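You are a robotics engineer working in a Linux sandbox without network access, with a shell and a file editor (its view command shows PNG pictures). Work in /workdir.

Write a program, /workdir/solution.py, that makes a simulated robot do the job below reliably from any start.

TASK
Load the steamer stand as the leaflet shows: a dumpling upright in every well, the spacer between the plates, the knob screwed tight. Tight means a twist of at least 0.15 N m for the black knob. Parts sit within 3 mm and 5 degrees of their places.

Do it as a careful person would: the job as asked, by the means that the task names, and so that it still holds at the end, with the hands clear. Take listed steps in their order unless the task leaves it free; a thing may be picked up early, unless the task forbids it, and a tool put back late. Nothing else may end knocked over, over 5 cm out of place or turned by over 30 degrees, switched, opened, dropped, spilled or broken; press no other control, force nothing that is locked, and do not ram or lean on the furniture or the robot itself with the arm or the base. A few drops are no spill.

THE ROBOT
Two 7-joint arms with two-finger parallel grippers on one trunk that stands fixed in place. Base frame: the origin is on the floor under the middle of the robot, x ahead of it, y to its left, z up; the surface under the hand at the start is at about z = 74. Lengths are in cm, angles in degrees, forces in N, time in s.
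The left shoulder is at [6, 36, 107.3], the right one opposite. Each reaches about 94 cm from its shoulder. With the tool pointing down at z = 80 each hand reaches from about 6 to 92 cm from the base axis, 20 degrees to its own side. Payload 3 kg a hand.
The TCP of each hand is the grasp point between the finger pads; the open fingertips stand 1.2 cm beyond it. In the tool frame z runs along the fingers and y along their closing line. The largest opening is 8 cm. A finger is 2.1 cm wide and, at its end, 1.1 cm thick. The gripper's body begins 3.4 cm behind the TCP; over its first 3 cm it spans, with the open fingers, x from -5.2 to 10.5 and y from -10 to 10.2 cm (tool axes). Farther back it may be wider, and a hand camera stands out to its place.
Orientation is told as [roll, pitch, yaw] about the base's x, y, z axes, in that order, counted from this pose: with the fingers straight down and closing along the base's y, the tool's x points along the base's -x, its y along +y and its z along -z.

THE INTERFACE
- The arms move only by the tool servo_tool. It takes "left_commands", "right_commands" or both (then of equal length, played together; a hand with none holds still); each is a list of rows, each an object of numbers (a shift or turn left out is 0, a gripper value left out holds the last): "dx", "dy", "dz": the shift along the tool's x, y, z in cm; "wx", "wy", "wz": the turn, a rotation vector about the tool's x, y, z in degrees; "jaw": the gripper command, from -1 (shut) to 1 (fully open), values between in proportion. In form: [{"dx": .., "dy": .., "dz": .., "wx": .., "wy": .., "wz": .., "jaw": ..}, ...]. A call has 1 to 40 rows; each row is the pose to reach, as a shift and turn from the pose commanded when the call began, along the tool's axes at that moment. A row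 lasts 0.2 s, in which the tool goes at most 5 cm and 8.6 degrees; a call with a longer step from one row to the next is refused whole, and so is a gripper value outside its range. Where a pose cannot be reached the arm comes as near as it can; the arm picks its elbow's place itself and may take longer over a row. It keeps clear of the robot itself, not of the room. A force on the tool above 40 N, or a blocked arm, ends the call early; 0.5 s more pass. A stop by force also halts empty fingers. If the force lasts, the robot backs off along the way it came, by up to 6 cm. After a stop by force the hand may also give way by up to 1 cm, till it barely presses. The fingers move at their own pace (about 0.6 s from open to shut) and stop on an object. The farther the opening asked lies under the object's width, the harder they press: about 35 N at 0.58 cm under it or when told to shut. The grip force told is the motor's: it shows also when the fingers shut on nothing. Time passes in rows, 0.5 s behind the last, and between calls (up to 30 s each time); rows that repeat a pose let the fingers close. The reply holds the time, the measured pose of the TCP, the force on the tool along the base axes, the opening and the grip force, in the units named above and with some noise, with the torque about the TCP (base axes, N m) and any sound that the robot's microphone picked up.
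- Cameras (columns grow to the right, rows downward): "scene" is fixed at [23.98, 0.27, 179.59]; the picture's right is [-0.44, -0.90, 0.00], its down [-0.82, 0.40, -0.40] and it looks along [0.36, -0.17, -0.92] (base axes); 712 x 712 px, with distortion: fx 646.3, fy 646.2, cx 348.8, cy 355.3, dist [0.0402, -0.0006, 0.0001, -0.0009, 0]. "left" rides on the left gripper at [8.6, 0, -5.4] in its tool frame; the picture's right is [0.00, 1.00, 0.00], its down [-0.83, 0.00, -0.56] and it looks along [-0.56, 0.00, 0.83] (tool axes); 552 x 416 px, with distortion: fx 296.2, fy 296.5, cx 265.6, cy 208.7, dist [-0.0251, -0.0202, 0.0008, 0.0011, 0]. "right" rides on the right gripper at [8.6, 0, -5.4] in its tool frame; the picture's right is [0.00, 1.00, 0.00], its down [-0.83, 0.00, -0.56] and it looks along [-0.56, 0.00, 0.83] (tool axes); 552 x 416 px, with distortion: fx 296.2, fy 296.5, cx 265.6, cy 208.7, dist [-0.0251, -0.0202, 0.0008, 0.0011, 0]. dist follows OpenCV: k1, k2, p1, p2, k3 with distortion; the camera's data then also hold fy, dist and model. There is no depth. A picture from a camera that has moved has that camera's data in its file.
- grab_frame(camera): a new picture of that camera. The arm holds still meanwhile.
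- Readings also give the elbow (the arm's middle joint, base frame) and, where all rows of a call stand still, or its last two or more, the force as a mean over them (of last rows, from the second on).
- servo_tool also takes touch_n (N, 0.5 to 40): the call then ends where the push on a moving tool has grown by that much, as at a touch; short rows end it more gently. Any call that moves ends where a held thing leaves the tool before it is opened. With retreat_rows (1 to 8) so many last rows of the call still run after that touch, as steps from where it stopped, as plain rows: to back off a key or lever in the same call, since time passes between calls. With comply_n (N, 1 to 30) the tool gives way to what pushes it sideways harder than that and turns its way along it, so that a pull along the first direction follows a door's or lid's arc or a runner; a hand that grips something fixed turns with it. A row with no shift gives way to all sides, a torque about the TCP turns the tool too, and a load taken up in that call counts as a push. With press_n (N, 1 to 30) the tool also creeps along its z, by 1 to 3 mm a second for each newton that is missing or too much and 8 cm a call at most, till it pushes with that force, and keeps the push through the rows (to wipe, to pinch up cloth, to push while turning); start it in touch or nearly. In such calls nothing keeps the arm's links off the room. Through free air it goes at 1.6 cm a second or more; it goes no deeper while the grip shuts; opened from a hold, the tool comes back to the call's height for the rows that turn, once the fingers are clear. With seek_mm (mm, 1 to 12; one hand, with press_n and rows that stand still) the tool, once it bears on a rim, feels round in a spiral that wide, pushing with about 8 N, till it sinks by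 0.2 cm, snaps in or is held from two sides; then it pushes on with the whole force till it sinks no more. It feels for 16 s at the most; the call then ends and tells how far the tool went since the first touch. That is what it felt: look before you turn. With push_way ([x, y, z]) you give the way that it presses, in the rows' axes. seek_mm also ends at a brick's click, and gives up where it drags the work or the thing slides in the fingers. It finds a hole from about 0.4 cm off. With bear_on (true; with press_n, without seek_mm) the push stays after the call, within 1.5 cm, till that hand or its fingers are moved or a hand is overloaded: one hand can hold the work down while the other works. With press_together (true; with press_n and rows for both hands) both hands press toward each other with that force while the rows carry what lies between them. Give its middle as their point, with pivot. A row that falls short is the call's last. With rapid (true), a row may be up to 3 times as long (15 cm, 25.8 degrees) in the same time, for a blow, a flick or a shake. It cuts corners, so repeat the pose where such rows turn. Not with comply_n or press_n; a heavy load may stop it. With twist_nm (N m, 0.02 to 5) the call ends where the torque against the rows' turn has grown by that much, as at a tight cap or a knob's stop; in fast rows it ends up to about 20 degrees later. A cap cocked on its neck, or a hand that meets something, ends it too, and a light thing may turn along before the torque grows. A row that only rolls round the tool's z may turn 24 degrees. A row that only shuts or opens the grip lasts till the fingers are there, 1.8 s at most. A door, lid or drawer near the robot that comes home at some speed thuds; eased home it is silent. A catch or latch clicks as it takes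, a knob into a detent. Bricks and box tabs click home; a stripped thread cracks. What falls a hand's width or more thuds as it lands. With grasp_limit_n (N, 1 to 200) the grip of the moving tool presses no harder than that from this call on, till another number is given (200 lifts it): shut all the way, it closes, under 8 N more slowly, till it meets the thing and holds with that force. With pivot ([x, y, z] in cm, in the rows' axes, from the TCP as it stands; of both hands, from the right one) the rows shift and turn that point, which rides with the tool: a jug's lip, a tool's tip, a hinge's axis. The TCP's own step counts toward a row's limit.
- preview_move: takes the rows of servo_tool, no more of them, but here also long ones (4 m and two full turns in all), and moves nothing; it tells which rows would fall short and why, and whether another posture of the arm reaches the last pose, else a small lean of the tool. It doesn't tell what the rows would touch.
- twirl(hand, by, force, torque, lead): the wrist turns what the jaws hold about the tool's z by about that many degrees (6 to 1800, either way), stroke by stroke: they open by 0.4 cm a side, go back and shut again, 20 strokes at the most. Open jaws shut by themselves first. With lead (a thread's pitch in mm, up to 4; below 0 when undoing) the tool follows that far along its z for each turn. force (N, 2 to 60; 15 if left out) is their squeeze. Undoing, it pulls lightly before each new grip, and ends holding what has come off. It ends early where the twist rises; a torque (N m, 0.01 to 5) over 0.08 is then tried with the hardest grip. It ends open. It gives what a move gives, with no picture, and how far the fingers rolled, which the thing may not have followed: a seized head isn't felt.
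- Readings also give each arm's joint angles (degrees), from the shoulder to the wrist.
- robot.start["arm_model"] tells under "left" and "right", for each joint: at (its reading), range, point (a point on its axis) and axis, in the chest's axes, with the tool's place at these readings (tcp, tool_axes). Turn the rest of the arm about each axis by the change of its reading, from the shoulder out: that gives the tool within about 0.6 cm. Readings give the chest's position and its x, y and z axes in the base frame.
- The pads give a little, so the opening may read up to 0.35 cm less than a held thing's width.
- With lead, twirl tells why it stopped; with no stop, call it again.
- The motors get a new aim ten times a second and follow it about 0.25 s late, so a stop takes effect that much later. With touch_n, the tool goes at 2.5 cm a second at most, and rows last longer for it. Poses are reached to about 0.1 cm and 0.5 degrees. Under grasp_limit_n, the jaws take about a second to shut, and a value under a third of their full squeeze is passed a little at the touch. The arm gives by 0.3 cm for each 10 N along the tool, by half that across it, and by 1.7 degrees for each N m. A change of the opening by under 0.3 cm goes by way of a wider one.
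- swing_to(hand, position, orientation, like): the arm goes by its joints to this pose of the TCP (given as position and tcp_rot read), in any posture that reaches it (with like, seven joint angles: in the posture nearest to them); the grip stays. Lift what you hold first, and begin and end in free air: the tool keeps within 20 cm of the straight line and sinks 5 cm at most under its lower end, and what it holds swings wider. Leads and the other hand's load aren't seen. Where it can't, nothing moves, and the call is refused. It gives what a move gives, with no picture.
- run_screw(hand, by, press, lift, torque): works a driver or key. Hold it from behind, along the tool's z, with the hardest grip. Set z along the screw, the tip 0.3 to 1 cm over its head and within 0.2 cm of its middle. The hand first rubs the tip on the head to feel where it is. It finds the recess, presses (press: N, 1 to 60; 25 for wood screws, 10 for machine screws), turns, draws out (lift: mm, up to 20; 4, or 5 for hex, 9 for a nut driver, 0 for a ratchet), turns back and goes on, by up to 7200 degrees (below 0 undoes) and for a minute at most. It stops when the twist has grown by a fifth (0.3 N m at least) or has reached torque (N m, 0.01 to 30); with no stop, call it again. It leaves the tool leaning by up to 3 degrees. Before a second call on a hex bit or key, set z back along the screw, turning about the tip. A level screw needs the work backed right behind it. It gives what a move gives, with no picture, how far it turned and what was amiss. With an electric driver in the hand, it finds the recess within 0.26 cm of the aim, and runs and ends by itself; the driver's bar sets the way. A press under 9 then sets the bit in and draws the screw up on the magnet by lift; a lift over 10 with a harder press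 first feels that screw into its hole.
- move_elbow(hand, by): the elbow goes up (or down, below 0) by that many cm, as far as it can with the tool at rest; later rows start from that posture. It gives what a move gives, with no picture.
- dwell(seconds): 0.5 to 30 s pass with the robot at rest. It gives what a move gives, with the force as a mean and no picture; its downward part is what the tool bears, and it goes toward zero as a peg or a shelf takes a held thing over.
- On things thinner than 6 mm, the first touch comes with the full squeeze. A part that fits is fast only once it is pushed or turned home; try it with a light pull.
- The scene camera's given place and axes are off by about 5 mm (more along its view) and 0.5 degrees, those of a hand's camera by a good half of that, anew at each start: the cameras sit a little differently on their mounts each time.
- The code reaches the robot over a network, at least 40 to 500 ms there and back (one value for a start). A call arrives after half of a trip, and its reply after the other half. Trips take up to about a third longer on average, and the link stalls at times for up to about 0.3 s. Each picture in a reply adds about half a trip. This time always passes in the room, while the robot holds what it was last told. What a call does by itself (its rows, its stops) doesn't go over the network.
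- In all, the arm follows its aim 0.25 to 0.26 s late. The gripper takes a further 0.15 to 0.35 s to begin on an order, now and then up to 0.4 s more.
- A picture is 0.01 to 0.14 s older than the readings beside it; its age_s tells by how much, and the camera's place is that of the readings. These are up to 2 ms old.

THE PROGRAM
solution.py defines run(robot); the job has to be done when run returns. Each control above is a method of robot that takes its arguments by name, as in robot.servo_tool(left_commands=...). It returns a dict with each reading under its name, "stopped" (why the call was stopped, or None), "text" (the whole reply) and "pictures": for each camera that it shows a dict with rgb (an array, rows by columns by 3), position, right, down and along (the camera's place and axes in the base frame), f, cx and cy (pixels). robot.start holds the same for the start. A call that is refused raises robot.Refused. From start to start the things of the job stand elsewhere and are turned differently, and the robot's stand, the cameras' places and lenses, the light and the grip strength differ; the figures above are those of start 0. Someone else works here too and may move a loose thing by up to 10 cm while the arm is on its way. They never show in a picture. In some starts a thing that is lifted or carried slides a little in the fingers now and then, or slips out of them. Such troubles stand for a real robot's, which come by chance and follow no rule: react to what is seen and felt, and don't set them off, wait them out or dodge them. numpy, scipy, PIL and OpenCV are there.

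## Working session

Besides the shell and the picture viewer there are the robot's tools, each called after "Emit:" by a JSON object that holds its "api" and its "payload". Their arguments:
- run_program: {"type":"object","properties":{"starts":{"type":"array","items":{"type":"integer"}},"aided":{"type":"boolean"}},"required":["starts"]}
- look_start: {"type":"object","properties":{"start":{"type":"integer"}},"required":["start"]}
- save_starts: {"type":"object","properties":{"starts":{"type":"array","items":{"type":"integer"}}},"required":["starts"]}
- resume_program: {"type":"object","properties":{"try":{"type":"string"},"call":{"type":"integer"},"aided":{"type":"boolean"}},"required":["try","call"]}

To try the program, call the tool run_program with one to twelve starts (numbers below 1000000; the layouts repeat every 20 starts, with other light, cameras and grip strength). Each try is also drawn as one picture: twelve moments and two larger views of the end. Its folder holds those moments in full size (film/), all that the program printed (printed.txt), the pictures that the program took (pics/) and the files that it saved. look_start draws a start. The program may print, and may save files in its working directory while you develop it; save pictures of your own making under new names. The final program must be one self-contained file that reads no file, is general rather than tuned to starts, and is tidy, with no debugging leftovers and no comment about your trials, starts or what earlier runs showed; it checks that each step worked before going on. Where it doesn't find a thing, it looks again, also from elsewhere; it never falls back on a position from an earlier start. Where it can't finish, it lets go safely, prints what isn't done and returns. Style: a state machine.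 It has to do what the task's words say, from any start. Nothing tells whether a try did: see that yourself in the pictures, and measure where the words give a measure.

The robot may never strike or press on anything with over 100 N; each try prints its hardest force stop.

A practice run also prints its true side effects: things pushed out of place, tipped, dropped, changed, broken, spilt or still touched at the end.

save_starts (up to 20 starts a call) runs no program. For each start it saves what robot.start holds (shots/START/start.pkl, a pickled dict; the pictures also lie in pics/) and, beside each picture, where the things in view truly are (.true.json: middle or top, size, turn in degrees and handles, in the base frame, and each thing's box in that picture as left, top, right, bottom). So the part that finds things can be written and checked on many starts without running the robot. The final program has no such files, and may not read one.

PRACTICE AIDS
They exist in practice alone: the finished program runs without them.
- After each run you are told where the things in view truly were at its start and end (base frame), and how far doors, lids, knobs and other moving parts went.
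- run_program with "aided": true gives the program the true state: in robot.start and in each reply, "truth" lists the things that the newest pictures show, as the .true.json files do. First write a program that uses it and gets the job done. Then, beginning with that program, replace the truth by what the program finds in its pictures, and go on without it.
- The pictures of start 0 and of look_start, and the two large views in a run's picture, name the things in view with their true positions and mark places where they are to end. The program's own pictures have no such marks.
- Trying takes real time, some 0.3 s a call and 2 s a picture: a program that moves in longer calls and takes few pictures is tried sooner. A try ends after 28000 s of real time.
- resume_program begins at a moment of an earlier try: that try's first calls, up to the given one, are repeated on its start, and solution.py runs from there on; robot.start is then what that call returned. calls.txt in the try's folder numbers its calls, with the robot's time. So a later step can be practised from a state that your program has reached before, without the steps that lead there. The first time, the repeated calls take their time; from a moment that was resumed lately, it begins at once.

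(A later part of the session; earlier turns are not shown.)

```bash
cd /workdir/runs; grep -v -e 'park' -e calibrate -e PIC 018_start0/log.txt | sed -e 's/lower_plate\/mount_plate/LP/; s/upper_plate\/mount_plate/UP/; s/fetch\/take\///' | cut -c1-230 | sed -n 5,95p
```

```text
  52.1    CAL [55.62 -8.61 75.03  0.    0.    0.  ] [ 0.15  0.31  0.05 -0.12 -0.21  0.01] 0.974025974025974 [55.5, -8.6, 81.4]
  82.8    CAL [55.6  -8.6  75.05  0.    0.    0.  ] [-0.18  0.32  0.37 -0.29 -0.34 -0.02] 0.9647058823529412 [55.5, -8.6, 81.4]
  86.7 l lower_plate/view_stack/travel/go [56.3, -9.34, 92.51] [-0.2, 10.1, -42.0] F [0.3, 0.1, 0.9] Tz 0.03 op 7.99 J [33 37 11 84 -6 68  3] E127  
  86.7    MEAS sight_stack stand [55.59 -8.59 75.04  0.    0.    0.  ] score 0.99 from guess 0.02 ERR [0.09 0.01 0.04] yaw 0.0 tilt 0
  88.3 l LP/open [56.31, -9.34, 92.53] [-0.2, 10.1, -41.9] F [0.6, -0.2, -0.1] Tz -0.02 op 4.02 J [33 37 11 84 -6 68  3] E127  
  91.0 l LP/travel/go [52.55, 18.6, 92.44] [0.0, 14.9, 9.2] F [-0.1, 0.6, -0.9] Tz -0.02 op 4.02 J [ 17  10   0 126   8  56  22] E137  
  91.0    MEAS sight plate [52.2  18.38 75.04  0.68  0.    0.  ] score 1.00 from guess 0.14 ERR [0.   0.08 0.04] yaw -0.3 tilt 0
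  94.9 l LP/grasp/travel/go [52.3, 18.38, 92.68] [0.2, 52.0, 9.4] F [-0.3, 0.2, -0.1] Tz 0.04 op 4.02 J [11 31  1 98 17 99 18] E130  
  96.8 l LP/grasp/go [52.33, 18.52, 83.1] [-0.1, 52.0, 9.4] F [0.7, -0.5, 1.0] Tz -0.03 op 4.02 J [11 40  1 98 16 90 15] E126  
  96.8    MEAS grasp plate [52.19 18.41 75.04  0.81  0.    0.  ] score 1.00 from guess 0.03 ERR [-0.01  0.11  0.04] yaw -0.2 tilt 0
 101.3 l LP/grasp/go [52.31, 18.34, 78.37] [-0.1, 52.0, 9.4] F [-0.3, 0.1, -0.2] Tz 0.02 op 4.02 J [11 46  1 96 16 87 14] E123  
 102.4 l LP/grasp/settle [52.46, 18.43, 78.24] [-0.1, 52.0, 9.4] F [0.4, 0.1, -0.6] Tz 0.0 op 4.02 J [11 46  1 95 16 87 14] E123  
 102.4    MEAS grasp plate [52.21 18.42 75.04  0.82  0.    0.  ] score 1.00 from guess 0.03 ERR [0.01 0.12 0.04] yaw -0.2 tilt 0
 105.1 l LP/grasp/grip [52.46, 18.42, 78.24] [-0.1, 52.0, 9.4] F [0.1, -0.7, -0.8] Tz 0.01 op 1.9 J [11 46  1 95 16 87 14] E123  
 105.1    MEAS pose_in_hand plate [52.17 18.46 75.02  0.97 -0.5  -0.18] score 1.00 from guess 0.09 ERR [-0.03  0.06  0.02] yaw -0.0 tilt 0
 109.0 l LP/rise/go [52.51, 18.24, 92.3] [-0.1, 52.0, 9.4] F [-0.6, 0.4, -1.2] Tz 0.0 op 1.9 J [11 32  2 97 17 99 18] E130 HELD [-0.91  0.01  1.11] tilt 0 yaw -98 
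 112.0 r LP/go [43.71, -34.19, 96.93] [-0.2, -15.0, 65.2] F [-1.2, 0.4, 1.0] Tz -0.02 op 8.01 J [ 15 -24 -18 161  10  35 -74] E139  
 112.0    MEAS stand_as_watched stand [55.6  -8.67 75.04  0.    0.    0.  ] score 1.00 from guess 0.08 ERR [ 0.1  -0.07  0.04] yaw 0.0 tilt 0
 115.5 l LP/travel/go [54.12, 3.71, 92.47] [0.1, 52.3, -73.5] F [-0.1, -0.6, 0.5] Tz -0.01 op 1.9 J [ 33  45  13  76 -31 108 -22] E124 HELD [-0.97 -0.03  1.15] tilt 0 yaw -98 
 118.6 l LP/travel/go [55.16, -8.88, 92.59] [0.1, 51.8, -142.5] F [-0.4, 0.5, -1.1] Tz -0.04 op 1.9 J [ 38  35  18  97 -67  72 -51] E129 HELD [-0.91  0.    1.1 ] tilt 0 yaw -98 
 118.6    MEAS pose_in_hand plate [  55.47   -8.78   89.35 -151.07    0.32    0.47] score 0.97 from guess 0.04 ERR [ 0.07 -0.08  0.05] yaw -0.1 tilt 0
 118.6    MEAS stand_as_watched stand [55.61 -8.66 75.04  0.    0.    0.  ] score 1.00 from guess 0.07 ERR [ 0.11 -0.06  0.04] yaw 0.0 tilt 0
 121.8 l LP/thread/settle [55.38, -8.77, 91.95] [0.1, 51.8, -142.6] F [-0.1, -1.0, -0.7] Tz 0.01 op 1.9 J [ 38  35  18  97 -68  72 -50] E128 HELD [-0.97 -0.    1.12] tilt 0 yaw -99 
 122.9 l LP/thread/settle [55.38, -8.77, 91.73] [0.1, 51.8, -142.6] F [0.3, -0.1, -1.2] Tz -0.01 op 1.9 J [ 38  36  18  97 -68  72 -50] E128 HELD [-0.95 -0.    1.1 ] tilt 0 yaw -98 
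 127.0 l LP/thread/slide [55.41, -8.7, 89.53] [0.1, 51.8, -142.5] F [-0.4, -0.2, 0.1] Tz -0.01 op 1.9 J [ 39  38  17  97 -69  71 -49] E127 HELD [-0.96 -0.04  1.1 ] tilt 0 yaw -100 ['stopped in row 17 (left hand): the force on the 
 132.1 l LP/slide [55.43, -8.74, 81.11] [0.1, 51.8, -142.5] F [-0.1, 0.0, -0.9] Tz -0.01 op 1.9 J [ 41  47  14  93 -72  68 -43] E122 HELD [-0.92  0.05  1.11] tilt 0 yaw -100 
 134.0 l LP/slide [55.46, -8.74, 80.45] [0.1, 51.8, -142.6] F [1.2, 0.1, 1.0] Tz 0.01 op 1.9 J [ 41  48  14  93 -72  68 -43] E122 HELD [-0.97  0.03  1.11] tilt 0 yaw -99 ['stopped in row 6 (left hand): the force on the tool change
 135.3 l LP/let_go/open [55.46, -8.74, 80.44] [0.1, 51.8, -142.6] F [-0.2, -0.2, -1.3] Tz -0.02 op 4.03 J [ 41  48  14  93 -72  68 -43] E122  
 137.4 l LP/let_go/rise/go [55.58, -8.75, 92.56] [0.1, 51.8, -142.0] F [0.4, 0.3, -0.3] Tz 0.0 op 4.03 J [ 39  35  17  97 -67  72 -51] E129  
 142.8 l lower_plate/check_top_plate/view_stack/travel/go [54.67, -9.2, 95.54] [0.2, 10.2, -141.9] F [0.1, -0.4, 1.2] Tz 0.03 op 4.03 J [ 18  30  31  99 -30  57 -79] E131  
 142.8    MEAS sight_stack plate [55.74 -8.57 77.29 88.47 -0.33  0.14] score 1.00 from guess 0.15 ERR [0.04 0.03 0.09] yaw 0.5 tilt 0
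 142.8    MEAS check_top_plate plate [55.74 -8.57 77.29 88.46 -0.42  0.18] score 1.00 from guess 0.00 ERR [0.04 0.03 0.09] yaw 0.5 tilt 0
 152.9 r dumplings/open [37.95, -43.09, 103.02] [0.1, 0.1, -0.1] F [-0.4, 0.0, -0.5] Tz -0.03 op 6.0 J [-12 -37   0 160   0  57 -12] E137  
 155.6 r dumplings/travel/go [59.53, -24.46, 92.61] [-0.1, 14.9, 2.1] F [0.1, 0.5, 0.2] Tz 0.02 op 6.0 J [ -1  18  13 114  -2  62  11] E135  
 155.6    MEAS sight dumpling [ 59.82 -24.57  75.04   0.     0.     0.  ] score 1.00 from guess 0.09 ERR [0.02 0.03 0.04] yaw 0.0 tilt 0
 157.8 r dumplings/grasp/go [59.76, -24.54, 82.46] [0.0, 14.9, 2.1] F [1.0, -0.7, -0.2] Tz 0.01 op 6.0 J [  0  29  11 115  -4  50  12] E131  
 157.8    MEAS grasp dumpling [ 59.84 -24.56  75.04   0.     0.     0.  ] score 0.87 from guess 0.03 ERR [0.04 0.04 0.04] yaw 0.0 tilt 0
 161.2 r dumplings/grasp/go [59.92, -24.59, 77.74] [0.0, 14.9, 2.1] F [0.4, -0.5, 0.4] Tz 0.0 op 6.0 J [  0  35  10 113  -5  46  12] E128  
 162.2 r dumplings/grasp/settle [59.83, -24.54, 77.68] [-0.1, 14.9, 2.1] F [-0.9, -0.5, -0.1] Tz 0.0 op 6.0 J [  0  35  10 113  -5  46  12] E128  
 162.2    MEAS grasp dumpling [ 59.78 -24.56  75.04   0.     0.     0.  ] score 0.57 from guess 0.06 ERR [-0.02  0.04  0.04] yaw 0.0 tilt 0
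 165.4 r dumplings/grasp/grip [59.85, -24.55, 77.65] [0.2, 15.3, 2.2] F [0.1, -0.1, 1.0] Tz 0.01 op 3.64 J [  0  35  10 113  -5  46  12] E128  
 167.8 r dumplings/carry_to/travel/rise/go [59.72, -24.32, 92.58] [-0.3, 15.0, 2.4] F [-0.1, -0.1, 0.2] Tz 0.03 op 3.64 J [  0  19  12 113  -2  62  11] E135 HELD [-0.06  0.03  0.69] tilt 0 yaw -91 
 170.6 r dumplings/carry_to/travel/go [55.81, -4.07, 92.36] [0.1, 15.1, 62.6] F [0.8, -0.5, -0.2] Tz -0.02 op 3.64 J [ 13  26  23 104 -18  65 -16] E132 HELD [-0.14 -0.01  0.65] tilt 0 yaw -92 
 170.6    MEAS sight_stack plate [55.73 -8.55 77.23 88.39 -0.32  0.02] score 1.00 from guess 0.03 ERR [0.03 0.05 0.03] yaw 0.4 tilt 0
 177.0 r dumplings/seat_dumpling/go [56.04, -4.09, 82.78] [0.1, 15.1, 63.0] F [0.3, 0.1, 0.0] Tz 0.03 op 3.64 J [ 13  36  22 105 -24  56 -12] E128 HELD [-0.15  0.03  0.66] tilt 0 yaw -91 
 178.7 r dumplings/seat_dumpling/settle [55.89, -3.9, 81.47] [0.1, 15.1, 62.5] F [0.3, 0.4, -0.5] Tz 0.03 op 3.64 J [ 14  37  21 104 -24  55 -11] E128 HELD [-0.09 -0.06  0.67] tilt 0 yaw -92 
 179.8 r dumplings/seat_dumpling/settle [55.83, -4.03, 81.18] [0.1, 14.6, 63.0] F [-0.3, 0.0, -0.6] Tz -0.03 op 3.64 J [ 14  37  21 105 -25  54 -12] E128 HELD [-0.1  -0.01  0.68] tilt 1 yaw -91 
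 180.8 r dumplings/seat_dumpling/settle [55.79, -3.9, 81.17] [0.1, 15.1, 62.5] F [0.1, -0.7, -0.6] Tz 0.0 op 3.64 J [ 14  38  21 105 -25  55 -11] E128 HELD [-0.18 -0.01  0.65] tilt 0 yaw -92 
 181.9 r dumplings/seat_dumpling/settle [55.89, -3.91, 81.15] [-0.4, 15.1, 62.9] F [0.6, -0.5, -0.2] Tz 0.04 op 3.64 J [ 14  38  21 105 -25  55 -11] E127 HELD [-0.05  0.04  0.66] tilt 0 yaw -91 
 183.0 r dumplings/seat_dumpling/settle [55.91, -3.92, 81.16] [0.1, 15.1, 62.5] F [0.4, -0.3, -1.1] Tz -0.03 op 3.64 J [ 14  38  21 104 -25  55 -11] E127 HELD [-0.1  -0.03  0.66] tilt 0 yaw -92 
 185.5 r dumplings/seat_dumpling/slide [55.83, -3.87, 80.13] [0.1, 15.1, 62.5] F [-1.2, -0.4, 0.3] Tz 0.04 op 3.64 J [ 14  39  21 104 -25  54 -11] E127 HELD [-0.15  0.01  0.72] tilt 2 yaw -92 ['stopped in row 9 (right hand): the f
 186.8 r dumplings/seat_dumpling/let_go/open [55.84, -3.87, 80.13] [0.1, 15.1, 62.6] F [0.8, 0.2, 0.5] Tz 0.02 op 6.02 J [ 14  39  21 104 -25  54 -11] E127  
 188.9 r dumplings/seat_dumpling/let_go/rise/go [55.87, -4.09, 92.55] [0.1, 15.1, 62.5] F [0.9, 0.3, 0.1] Tz 0.0 op 6.02 J [ 12  26  25 104 -19  66 -16] E132  
 190.4 r check_wells/view_stack/travel/go [56.12, -7.62, 95.44] [-0.1, 10.0, 62.5] F [-1.0, 0.0, 1.0] Tz 0.01 op 6.02 J [  6  18  25 112 -15  60 -21] E135  
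 190.4    MEAS sight_stack plate [55.73 -8.67 77.31 87.97 -0.34 -2.28] score 1.00 from guess 0.12 ERR [ 0.13 -0.07  0.51] yaw -0.0 tilt 2
 190.4    MEAS seat_of dumpling [55.83 -3.91 77.54  0.    0.    0.  ] score 0.88 from guess 0.17 ERR [ 0.03 -0.01  0.24] yaw 0.0 tilt 2
 194.6 r dumplings/travel/go [47.81, -25.22, 92.56] [0.3, 14.8, 4.8] F [0.4, 0.6, -0.7] Tz -0.01 op 6.02 J [ -2   1  16 138   2  55   7] E139  
 194.6    MEAS sight dumpling [ 48.25 -25.33  75.04   0.     0.     0.  ] score 1.00 from guess 0.10 ERR [ 0.05 -0.03  0.04] yaw 0.0 tilt 0
 196.8 r dumplings/grasp/go [48.19, -25.22, 82.55] [-0.1, 15.2, 4.2] F [-0.5, -0.3, 0.8] Tz 0.01 op 6.02 J [ -1  15  14 139  -2  41  11] E136  
 196.8    MEAS grasp dumpling [ 48.22 -25.33  75.04   0.     0.     0.  ] score 0.87 from guess 0.03 ERR [ 0.02 -0.03  0.04] yaw 0.0 tilt 0
 200.2 r dumplings/grasp/go [48.28, -25.46, 77.64] [-0.1, 15.3, 4.7] F [0.0, 0.1, 0.5] Tz 0.0 op 6.02 J [  0  23  12 137  -5  35  12] E133  
 201.3 r dumplings/grasp/settle [48.28, -25.47, 77.66] [0.0, 14.6, 4.3] F [-1.0, 0.3, 1.0] Tz 0.01 op 6.02 J [  0  23  12 138  -5  33  12] E133  
 202.4 r dumplings/grasp/settle [48.22, -25.33, 77.63] [0.3, 15.0, 4.9] F [0.3, -0.1, 0.6] Tz 0.0 op 6.02 J [  0  23  12 137  -5  34  11] E133  
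 202.4    MEAS grasp dumpling [ 48.22 -25.36  75.04   0.     0.     0.  ] score 0.58 from guess 0.03 ERR [ 0.02 -0.06  0.04] yaw 0.0 tilt 0
 205.6 r dumplings/grasp/grip [48.23, -25.33, 77.63] [0.3, 15.0, 4.9] F [-0.2, 0.0, -0.8] Tz 0.03 op 3.53 J [  0  23  12 137  -5  34  11] E133  
 207.9 r dumplings/carry_to/travel/rise/go [48.13, -25.17, 92.46] [-0.1, 15.3, 4.7] F [0.1, 0.2, 0.6] Tz -0.04 op 3.53 J [ -2   1  15 137   2  55   7] E139 HELD [-0.14 -0.03  0.65] tilt 1 yaw -139 
 211.4 r dumplings/carry_to/travel/go [50.13, -17.07, 92.68] [-0.4, 15.4, 102.1] F [-0.1, 0.0, -0.4] Tz 0.02 op 3.53 J [  4   3  22 137 -23  45 -57] E138 HELD [-0.14 -0.06  0.67] tilt 1 yaw -139 
 214.7 r dumplings/carry_to/travel/go [51.79, -10.87, 92.48] [-0.2, 14.9, 178.8] F [-0.7, -0.7, -0.4] Tz 0.02 op 3.53 J [   1    5   26  140  -25   23 -128] E138 HELD [-0.07 -0.07  0.69] tilt 1 yaw -139 
 214.7    MEAS sight_stack plate [55.7  -8.66 77.29 88.05 -0.69 -2.25] score 1.00 from guess 0.03 ERR [ 0.1  -0.06  0.49] yaw 0.1 tilt 2
 221.1 r dumplings/seat_dumpling/go [51.47, -10.83, 82.43] [-0.2, 14.9, 178.7] F [1.3, 1.0, 0.6] Tz -0.03 op 3.53 J [   7   21   16  136  -53   14 -105] E134 HELD [-0.16 -0.03  0.71] tilt 1 yaw -139 
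 222.6 r dumplings/seat_dumpling/settle [51.69, -10.76, 81.47] [0.5, 15.1, 179.4] F [-0.5, 0.4, -0.6] Tz 0.01 op 3.53 J [   8   23   15  135  -56   14 -103] E133 HELD [-0.07  0.03  0.68] tilt 0 yaw -139 
 223.7 r dumplings/seat_dumpling/settle [51.64, -10.84, 81.16] [-0.2, 14.9, 178.7] F [0.4, -0.2, -0.8] Tz -0.01 op 3.53 J [   8   23   15  135  -56   13 -102] E133 HELD [-0.11 -0.04  0.65] tilt 1 yaw -139 
 226.2 r dumplings/seat_dumpling/slide [51.59, -10.97, 80.13] [-0.2, 14.9, 178.7] F [0.6, -0.7, 0.3] Tz 0.03 op 3.53 J [  10   25   13  134  -59   13 -100] E132 HELD [-0.08  0.03  0.73] tilt 1 yaw -140 ['stopped in row 9 (right ha
 227.5 r dumplings/seat_dumpling/let_go/open [51.59, -10.97, 80.13] [-0.2, 14.9, 178.7] F [0.6, -0.1, 0.5] Tz 0.0 op 6.03 J [  10   25   13  134  -59   13 -100] E132  
 229.6 r dumplings/seat_dumpling/let_go/rise/go [51.63, -10.96, 92.66] [-0.2, 14.9, 178.7] F [-0.2, 0.3, 0.7] Tz -0.01 op 6.03 J [  -3    5   31  140  -25   23 -128] E138  
 231.1 r check_wells/view_stack/travel/go [54.62, -8.53, 95.64] [0.2, 9.9, 178.8] F [0.5, -0.3, 0.1] Tz 0.01 op 6.03 J [  -3    8   33  130  -17   35 -135] E137  
 231.1    MEAS sight_stack plate [55.76 -8.62 77.26 88.41 -0.53 -0.04] score 1.00 from guess 0.07 ERR [ 0.06 -0.02  0.06] yaw 0.4 tilt 0
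 231.1    MEAS seat_of dumpling [55.79 -3.93 77.54  0.    0.    0.  ] score 0.86 from guess 0.13 ERR [-0.01 -0.03  0.04] yaw 0.0 tilt 0
 231.1    MEAS seat_of dumpling [ 51.76 -10.91  77.54   0.     0.     0.  ] score 0.81 from guess 0.12 ERR [ 0.06 -0.01  0.04] yaw 0.0 tilt 0
 236.3 r dumplings/travel/go [51.93, -22.84, 93.7] [-0.1, 12.6, 74.7] F [0.0, -0.1, -0.1] Tz -0.01 op 6.03 J [ -3   3  22 135 -15  49 -45] E138  
 239.8 r dumplings/travel/go [49.54, -34.36, 92.57] [-0.4, 14.9, -7.4] F [0.5, -0.2, -0.4] Tz 0.0 op 6.03 J [-10   1  12 137   1  55   7] E139  
 239.8    MEAS sight dumpling [ 49.96 -34.19  75.04   0.     0.     0.  ] score 1.00 from guess 0.11 ERR [0.06 0.01 0.04] yaw 0.0 tilt 0
 242.0 r dumplings/grasp/go [49.73, -33.97, 82.62] [0.1, 15.0, -7.7] F [0.4, 0.1, -0.3] Tz -0.01 op 6.03 J [ -9  15  11 138   0  41   9] E136  
 242.0    MEAS grasp dumpling [ 49.94 -34.2   75.04   0.     0.     0.  ] score 0.82 from guess 0.03 ERR [ 0.04 -0.    0.04] yaw 0.0 tilt 0
 245.4 r dumplings/grasp/go [50.16, -34.25, 77.63] [0.1, 15.0, -7.7] F [-0.2, 0.3, -0.1] Tz 0.0 op 6.03 J [ -8  23   9 136  -2  34  10] E133  
 246.5 r dumplings/grasp/settle [49.93, -34.27, 77.64] [0.1, 15.0, -7.7] F [-0.2, 0.0, -0.1] Tz 0.01 op 6.03 J [ -8  23   9 137  -2  34  10] E133  
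 246.5    MEAS grasp dumpling [ 49.88 -34.22  75.04   0.     0.     0.  ] score 0.72 from guess 0.06 ERR [-0.02 -0.02  0.04] yaw 0.0 tilt 0
 249.7 r dumplings/grasp/grip [49.92, -34.26, 77.63] [0.1, 15.0, -7.3] F [1.3, 0.0, 0.1] Tz 0.04 op 3.54 J [ -8  23   9 137  -2  34  10] E133  
 252.0 r dumplings/carry_to/travel/rise/go [49.94, -34.12, 92.51] [0.1, 15.0, -7.3] F [-0.3, -0.4, -0.7] Tz -0.01 op 3.54 J [ -9   2  11 137   2  55   7] E139 HELD [-0.14  0.01  0.7 ] tilt 0 yaw -45 
 254.9 r dumplings/carry_to/travel/go [59.91, -11.14, 92.61] [-0.1, 15.2, -5.1] F [-0.4, 0.0, -1.0] Tz 0.03 op 3.54 J [  4  26  20 104  -2  64  30] E132 HELD [-0.17  0.04  0.69] tilt 1 yaw -45 
 254.9    MEAS sight_stack plate [55.76 -8.65 77.25 88.36 -0.25  0.33] score 1.00 from guess 0.03 ERR [ 0.06 -0.05  0.05] yaw 0.4 tilt 0
```

View /workdir/runs/018_start3/film.png

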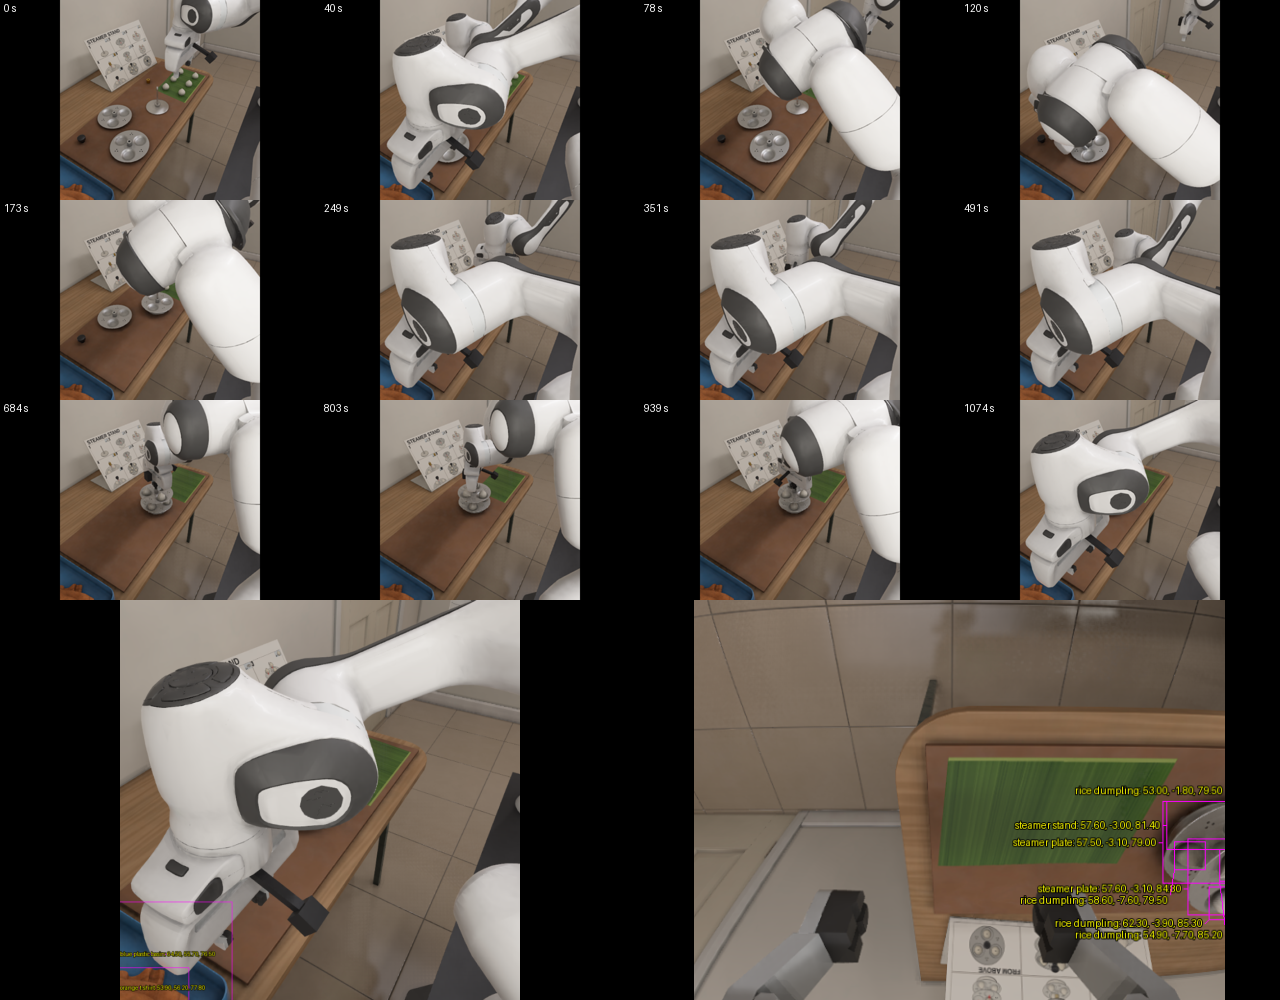

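```bash
cd /workdir/runs; grep -v -e 'park' -e calibrate -e PIC 018_start0/log.txt | sed -e 's/lower_plate\/mount_plate/LP/; s/upper_plate\/mount_plate/UP/; s/fetch\/take\///; s/ J \[[^]]*\] E[0-9]*//; s/stopped in row \([0-9]*\) ([a-z]* hand)/STOP\1/' | cut -c1-190 | awk '$1>272 && $1<400'
```

```text
 272.9 r dumplings/seat_dumpling/let_go/rise/go [59.41, -11.12, 92.53] [0.0, 14.8, -4.8] F [-0.8, 0.0, -0.4] Tz -0.02 op 5.96  
 274.4 r check_wells/view_stack/travel/go [57.02, -8.63, 95.52] [-0.3, 10.1, -4.9] F [-0.5, 0.4, -0.1] Tz -0.02 op 5.96  
 274.4    MEAS sight_stack plate [55.73 -8.64 77.26 88.38 -0.07  0.23] score 1.00 from guess 0.03 ERR [ 0.03 -0.04  0.06] yaw 0.4 tilt 0
 274.4    MEAS seat_of dumpling [55.85 -3.92 77.54  0.    0.    0.  ] score 0.93 from guess 0.12 ERR [ 0.05 -0.02  0.04] yaw 0.0 tilt 0
 274.4    MEAS seat_of dumpling [ 51.77 -10.98  77.54   0.     0.     0.  ] score 0.84 from guess 0.18 ERR [ 0.07 -0.08  0.04] yaw 0.0 tilt 0
 274.4    MEAS seat_of dumpling [ 59.69 -11.09  77.54   0.     0.     0.  ] score 0.81 from guess 0.06 ERR [0.09 0.01 0.04] yaw 0.0 tilt 0
 278.4 r spacer/open [57.03, -8.63, 95.51] [-0.3, 10.1, -4.9] F [-0.4, 0.6, -0.5] Tz 0.01 op 4.24  
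 281.1 r spacer/travel/go [71.64, -24.21, 92.47] [-0.1, -0.3, 50.1] F [0.3, -0.3, -0.2] Tz 0.0 op 4.24  
 281.1    MEAS sight spacer [ 71.85 -24.43  75.04   0.     0.     0.  ] score 0.96 from guess 0.09 ERR [ 0.05 -0.03  0.04] yaw 0.0 tilt 0
 283.5 r spacer/grasp/go [71.84, -24.37, 82.52] [0.0, -0.1, 50.1] F [-0.4, 0.1, -0.3] Tz -0.02 op 4.24  
 283.5    MEAS grasp spacer [ 71.8  -24.4   75.04   0.     0.     0.  ] score 0.97 from guess 0.05 ERR [-0.   -0.    0.04] yaw 0.0 tilt 0
 287.0 r spacer/grasp/go [71.9, -24.41, 77.19] [0.0, -0.1, 50.1] F [0.1, -0.1, 1.3] Tz 0.01 op 4.24  
 288.1 r spacer/grasp/settle [71.86, -24.48, 77.21] [-0.1, 0.4, 50.6] F [-0.6, 0.0, 0.5] Tz 0.0 op 4.24  
 289.1 r spacer/grasp/settle [71.75, -24.45, 77.2] [0.0, -0.1, 50.1] F [0.3, 0.4, 0.6] Tz 0.0 op 4.24  
 289.1    MEAS grasp spacer [ 71.79 -24.46  75.04   0.     0.     0.  ] score 0.98 from guess 0.05 ERR [-0.01 -0.06  0.04] yaw 0.0 tilt 0
 292.0 r spacer/grasp/grip [71.74, -24.45, 77.19] [0.0, -0.1, 50.1] F [0.2, -0.6, -0.1] Tz -0.02 op 2.08  
 294.5 r spacer/carry_to/travel/rise/go [71.67, -24.32, 92.41] [0.0, -0.1, 50.1] F [-0.4, -0.1, -0.5] Tz 0.02 op 2.08 HELD [-0.03 -0.01  1.11] tilt 0 yaw -140 
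 297.2 r spacer/carry_to/travel/go [55.61, -8.6, 92.52] [0.5, 0.0, 48.9] F [0.0, 0.5, -0.3] Tz 0.03 op 2.08 HELD [ 0.01 -0.    1.12] tilt 1 yaw -140 
 297.2    MEAS sight_stack plate [55.72 -8.63 77.25 88.44  0.15 -0.09] score 0.99 from guess 0.01 ERR [ 0.02 -0.03  0.05] yaw 0.4 tilt 0
 300.6 r spacer/thread/settle [55.78, -8.83, 91.14] [0.0, -0.1, 48.9] F [0.4, -0.7, 0.1] Tz 0.0 op 2.08 HELD [-0.03  0.    1.14] tilt 0 yaw -140 
 301.8 r spacer/thread/settle [55.71, -8.71, 90.79] [0.0, -0.1, 48.9] F [1.1, -0.9, -0.6] Tz -0.01 op 2.08 HELD [-0.06 -0.06  1.09] tilt 0 yaw -140 
 304.0 r spacer/thread/slide [55.8, -8.75, 89.9] [0.0, -0.1, 48.9] F [-1.2, -0.3, -0.4] Tz 0.01 op 2.08 HELD [-0.04  0.03  1.1 ] tilt 0 yaw -140 ['STOP8: the force on the tool changed by as 
 305.1 r spacer/thread/slide [55.82, -8.75, 90.75] [-0.2, 0.3, 48.4] F [0.2, -1.6, -0.3] Tz -0.03 op 2.07 HELD [-0.1  -0.02  1.15] tilt 0 yaw -140 
 306.1 r spacer/thread/settle [55.79, -8.61, 90.76] [-0.1, -0.2, 48.9] F [0.4, -0.8, -0.3] Tz 0.03 op 2.07 HELD [-0.01  0.    1.16] tilt 0 yaw -140 
 307.2 r spacer/thread/settle [55.84, -8.51, 90.74] [-0.1, -0.2, 48.9] F [0.2, 0.1, -0.3] Tz 0.02 op 2.07 HELD [-0.04 -0.04  1.14] tilt 0 yaw -140 
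 309.4 r spacer/thread/slide [55.71, -8.52, 89.8] [0.0, -0.2, 48.9] F [-0.5, -0.5, -1.2] Tz 0.01 op 2.08 HELD [-0.    0.02  1.1 ] tilt 1 yaw -141 ['STOP7: the force on the tool changed by as
 310.4 r spacer/thread/slide [55.81, -8.55, 90.62] [-0.1, -0.2, 48.9] F [-0.6, 1.0, -1.1] Tz 0.03 op 2.07 HELD [-0.03  0.04  1.12] tilt 1 yaw -141 
 311.6 r spacer/thread/settle [55.49, -8.76, 90.7] [0.2, 0.3, 48.9] F [-0.1, 0.2, -0.8] Tz 0.0 op 2.07 HELD [-0.06  0.03  1.1 ] tilt 2 yaw -141 
 312.7 r spacer/thread/settle [55.61, -8.81, 90.7] [-0.3, 0.1, 48.9] F [-0.4, 0.0, -0.9] Tz -0.01 op 2.07 HELD [-0.    0.02  1.1 ] tilt 2 yaw -141 
 313.8 r spacer/thread/settle [55.56, -8.86, 90.74] [0.3, -0.3, 48.8] F [0.8, -0.2, -1.0] Tz -0.02 op 2.07 HELD [-0.07  0.    1.14] tilt 1 yaw -141 
 316.3 r spacer/thread/slide [55.55, -8.79, 89.72] [0.3, -0.3, 48.9] F [0.3, 0.4, 0.3] Tz 0.01 op 2.07 HELD [-0.09  0.02  1.12] tilt 2 yaw -143 ['STOP9: the force on the tool changed by as m
 317.9 r spacer/thread/slide [55.46, -8.8, 90.68] [0.3, -0.3, 48.8] F [0.3, 0.2, -1.3] Tz 0.01 op 2.07 HELD [-0.02 -0.04  1.08] tilt 2 yaw -143 
 319.0 r spacer/thread/settle [55.51, -8.57, 90.68] [-0.3, 0.1, 48.8] F [1.2, -0.8, -1.2] Tz 0.02 op 2.07 HELD [-0.04 -0.08  1.08] tilt 1 yaw -143 
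 322.7 r spacer/thread/slide [55.54, -8.63, 88.51] [-0.3, 0.1, 48.8] F [0.1, -0.7, -0.1] Tz 0.01 op 2.06 HELD [-0.06 -0.02  1.11] tilt 1 yaw -143 
 325.4 r spacer/slide [55.56, -8.69, 84.86] [-0.3, 0.1, 48.8] F [0.6, 0.9, -1.5] Tz -0.01 op 2.06 HELD [-0.1   0.03  1.06] tilt 1 yaw -143 
 326.7 r spacer/let_go/open [55.56, -8.7, 84.87] [-0.3, 0.1, 48.8] F [0.1, -1.3, 0.0] Tz -0.03 op 4.16  
 328.6 r spacer/let_go/rise/go [55.57, -8.64, 92.54] [0.2, 0.2, 48.8] F [0.6, 0.6, -0.6] Tz -0.03 op 4.16  
 330.1 r spacer/view_stack/travel/go [56.31, -7.86, 95.62] [0.1, 10.0, 48.9] F [0.4, -0.2, -0.7] Tz 0.0 op 4.16  
 330.1    MEAS sight_stack plate [55.71 -8.62 77.26 88.35 -0.07 -0.15] score 1.00 from guess 0.02 ERR [ 0.01 -0.02  0.06] yaw 0.3 tilt 0
 330.1    MEAS spacer spacer [55.61 -8.66 80.94  0.    0.    0.  ] score 0.94 from guess 0.10 ERR [ 0.01 -0.06  0.14] yaw 0.0 tilt 0
 338.8 l upper_plate/view_stack/travel/go [56.37, -9.32, 95.52] [0.0, 9.9, -41.7] F [-1.1, -0.1, -0.5] Tz -0.01 op 4.03  
 338.8    MEAS sight_stack plate [55.72 -8.62 77.3  88.34  0.12  0.09] score 1.00 from guess 0.01 ERR [ 0.02 -0.02  0.1 ] yaw 0.3 tilt 0
 342.6 l UP/travel/go [68.58, 8.68, 92.7] [-0.2, 0.2, -63.6] F [0.2, 0.1, -0.1] Tz 0.03 op 4.03  
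 342.6    MEAS sight plate [68.87  8.59 75.04  0.7   0.    0.  ] score 1.00 from guess 0.15 ERR [ 0.07 -0.01  0.04] yaw -0.3 tilt 0
 345.8 l UP/grasp/go [68.88, 8.73, 82.88] [0.1, -0.2, -63.6] F [0.7, 0.0, 0.6] Tz -0.05 op 4.03  
 345.8    MEAS grasp plate [68.9   8.59 75.04  0.74  0.    0.  ] score 0.95 from guess 0.03 ERR [ 0.1  -0.01  0.04] yaw -0.3 tilt 0
 350.3 l UP/grasp/go [68.9, 8.53, 77.67] [0.0, -0.2, -63.6] F [0.4, 0.1, -0.8] Tz -0.02 op 4.03  
 351.4 l UP/grasp/settle [68.94, 8.52, 77.8] [-0.3, 0.2, -63.6] F [-0.4, 0.2, 0.8] Tz 0.0 op 4.03  
 351.4    MEAS grasp plate [68.89  8.61 75.04  0.79  0.    0.  ] score 0.54 from guess 0.03 ERR [0.09 0.01 0.04] yaw -0.2 tilt 0
 354.2 l UP/grasp/grip [68.94, 8.53, 77.79] [-0.2, 0.3, -63.6] F [-0.2, 0.0, 0.5] Tz 0.0 op 1.91  
 354.2    MEAS pose_in_hand plate [68.97  8.64 75.01  1.03  0.06 -0.18] score 0.85 from guess 0.09 ERR [0.07 0.04 0.01] yaw 0.0 tilt 0
 357.9 l UP/rise/go [68.82, 8.46, 92.7] [0.4, 0.2, -63.6] F [1.2, 0.1, -0.8] Tz 0.0 op 1.91 HELD [ 0.04 -0.01  1.  ] tilt 1 yaw -25 
 361.0 r UP/go [43.85, -33.91, 97.43] [-0.1, -14.8, 65.3] F [-0.2, 0.7, 0.4] Tz -0.02 op 4.16  
 361.0    MEAS stand_as_watched plate [55.67 -8.81 77.24 88.47  0.    0.  ] score 0.91 from guess 0.19 ERR [-0.03 -0.21  0.04] yaw 0.5 tilt 0
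 365.0 l UP/travel/go [55.83, -8.69, 92.45] [-0.2, 0.0, -36.2] F [-0.1, 0.1, -0.5] Tz 0.02 op 1.91 HELD [0.08 0.06 0.95] tilt 0 yaw -26 
 365.0    MEAS pose_in_hand plate [55.83 -8.59 89.71 28.19 -0.26 -0.18] score 0.95 from guess 0.02 ERR [0.03 0.01 0.11] yaw 0.2 tilt 0
 365.0    MEAS stand_as_watched plate [55.68 -8.78 77.24 88.49  0.    0.  ] score 0.91 from guess 0.16 ERR [-0.02 -0.18  0.04] yaw 0.5 tilt 0
 369.7 l UP/thread/settle [55.69, -8.61, 91.43] [0.0, 0.5, -35.8] F [0.3, 0.1, -0.2] Tz -0.01 op 1.91 HELD [ 0.07 -0.04  1.03] tilt 0 yaw -26 
 370.8 l UP/thread/settle [55.79, -8.63, 91.33] [0.0, 0.4, -36.3] F [0.3, 1.3, -0.6] Tz 0.03 op 1.91 HELD [ 0.08 -0.03  0.93] tilt 0 yaw -26 
 373.1 l UP/thread/slide [55.88, -8.61, 90.39] [0.0, 0.4, -36.3] F [-0.6, -0.4, -1.3] Tz 0.0 op 1.91 HELD [ 0.06 -0.04  0.99] tilt 0 yaw -26 ['STOP8: the force on the tool changed by as much
 374.1 l UP/thread/slide [55.9, -8.58, 91.26] [0.0, 0.4, -36.3] F [0.5, 0.8, -1.6] Tz -0.05 op 1.91 HELD [0.12 0.01 0.96] tilt 0 yaw -26 
 375.2 l UP/thread/settle [55.94, -8.71, 91.29] [0.0, 0.4, -35.8] F [-0.3, 0.3, -0.9] Tz 0.0 op 1.91 HELD [ 0.03 -0.02  0.99] tilt 0 yaw -26 
 376.3 l UP/thread/settle [55.89, -8.78, 91.32] [0.1, 0.2, -36.1] F [-0.5, 0.1, -1.2] Tz 0.01 op 1.91 HELD [ 0.06 -0.07  1.02] tilt 0 yaw -26 
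 378.5 l UP/thread/slide [55.83, -8.82, 90.44] [0.1, 0.2, -36.1] F [-0.6, 0.8, 0.5] Tz -0.01 op 1.91 HELD [ 0.03 -0.    0.94] tilt 0 yaw -26 ['STOP7: the force on the tool changed by as much
 379.6 l UP/thread/slide [55.87, -8.82, 91.3] [0.1, 0.1, -36.1] F [-0.1, 0.3, -1.2] Tz -0.01 op 1.91 HELD [ 0.07 -0.03  1.  ] tilt 0 yaw -26 
 380.7 l UP/thread/settle [55.62, -8.55, 91.32] [0.1, 0.2, -36.1] F [-0.2, -0.4, -2.0] Tz 0.0 op 1.91 HELD [ 0.12 -0.03  1.02] tilt 0 yaw -26 
 384.9 l UP/thread/slide [55.62, -8.64, 89.0] [0.1, 0.2, -36.2] F [0.8, -0.6, -0.8] Tz 0.01 op 1.91 HELD [0.04 0.02 1.  ] tilt 0 yaw -26 ['STOP18: the force on the tool changed by as much as
 387.0 l UP/slide [55.61, -8.64, 86.36] [0.1, 0.2, -36.1] F [0.7, 0.9, -1.5] Tz 0.01 op 1.91 HELD [ 0.11 -0.03  0.96] tilt 0 yaw -26 
 389.0 l UP/slide [55.59, -8.62, 85.78] [0.1, 0.2, -36.1] F [0.6, 0.3, -0.1] Tz -0.01 op 1.91 HELD [ 0.08 -0.04  0.98] tilt 0 yaw -26 ['STOP6: the force on the tool changed by as much as was
 390.2 l UP/let_go/open [55.58, -8.62, 85.77] [0.1, 0.2, -36.1] F [-0.6, -0.6, -0.3] Tz 0.0 op 4.01  
 392.1 l UP/let_go/rise/go [55.69, -8.58, 92.71] [0.1, 0.2, -36.1] F [0.7, -0.9, 1.0] Tz 0.01 op 4.01  
 396.7 l upper_plate/check_top_plate/view_stack/travel/go [56.52, -9.28, 98.4] [-0.3, 10.1, -36.1] F [-0.2, -0.2, -0.7] Tz 0.0 op 4.01  
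 396.7    MEAS sight_stack plate [ 55.58  -8.53  83.08 147.91   0.11  -0.05] score 1.00 from guess 0.17 ERR [0.08 0.07 0.08] yaw -0.1 tilt 0
 396.7    MEAS check_top_plate plate [ 55.57  -8.53  83.07 147.91   0.07  -0.01] score 1.00 from guess 0.00 ERR [0.07 0.07 0.07] yaw -0.1 tilt 0
```

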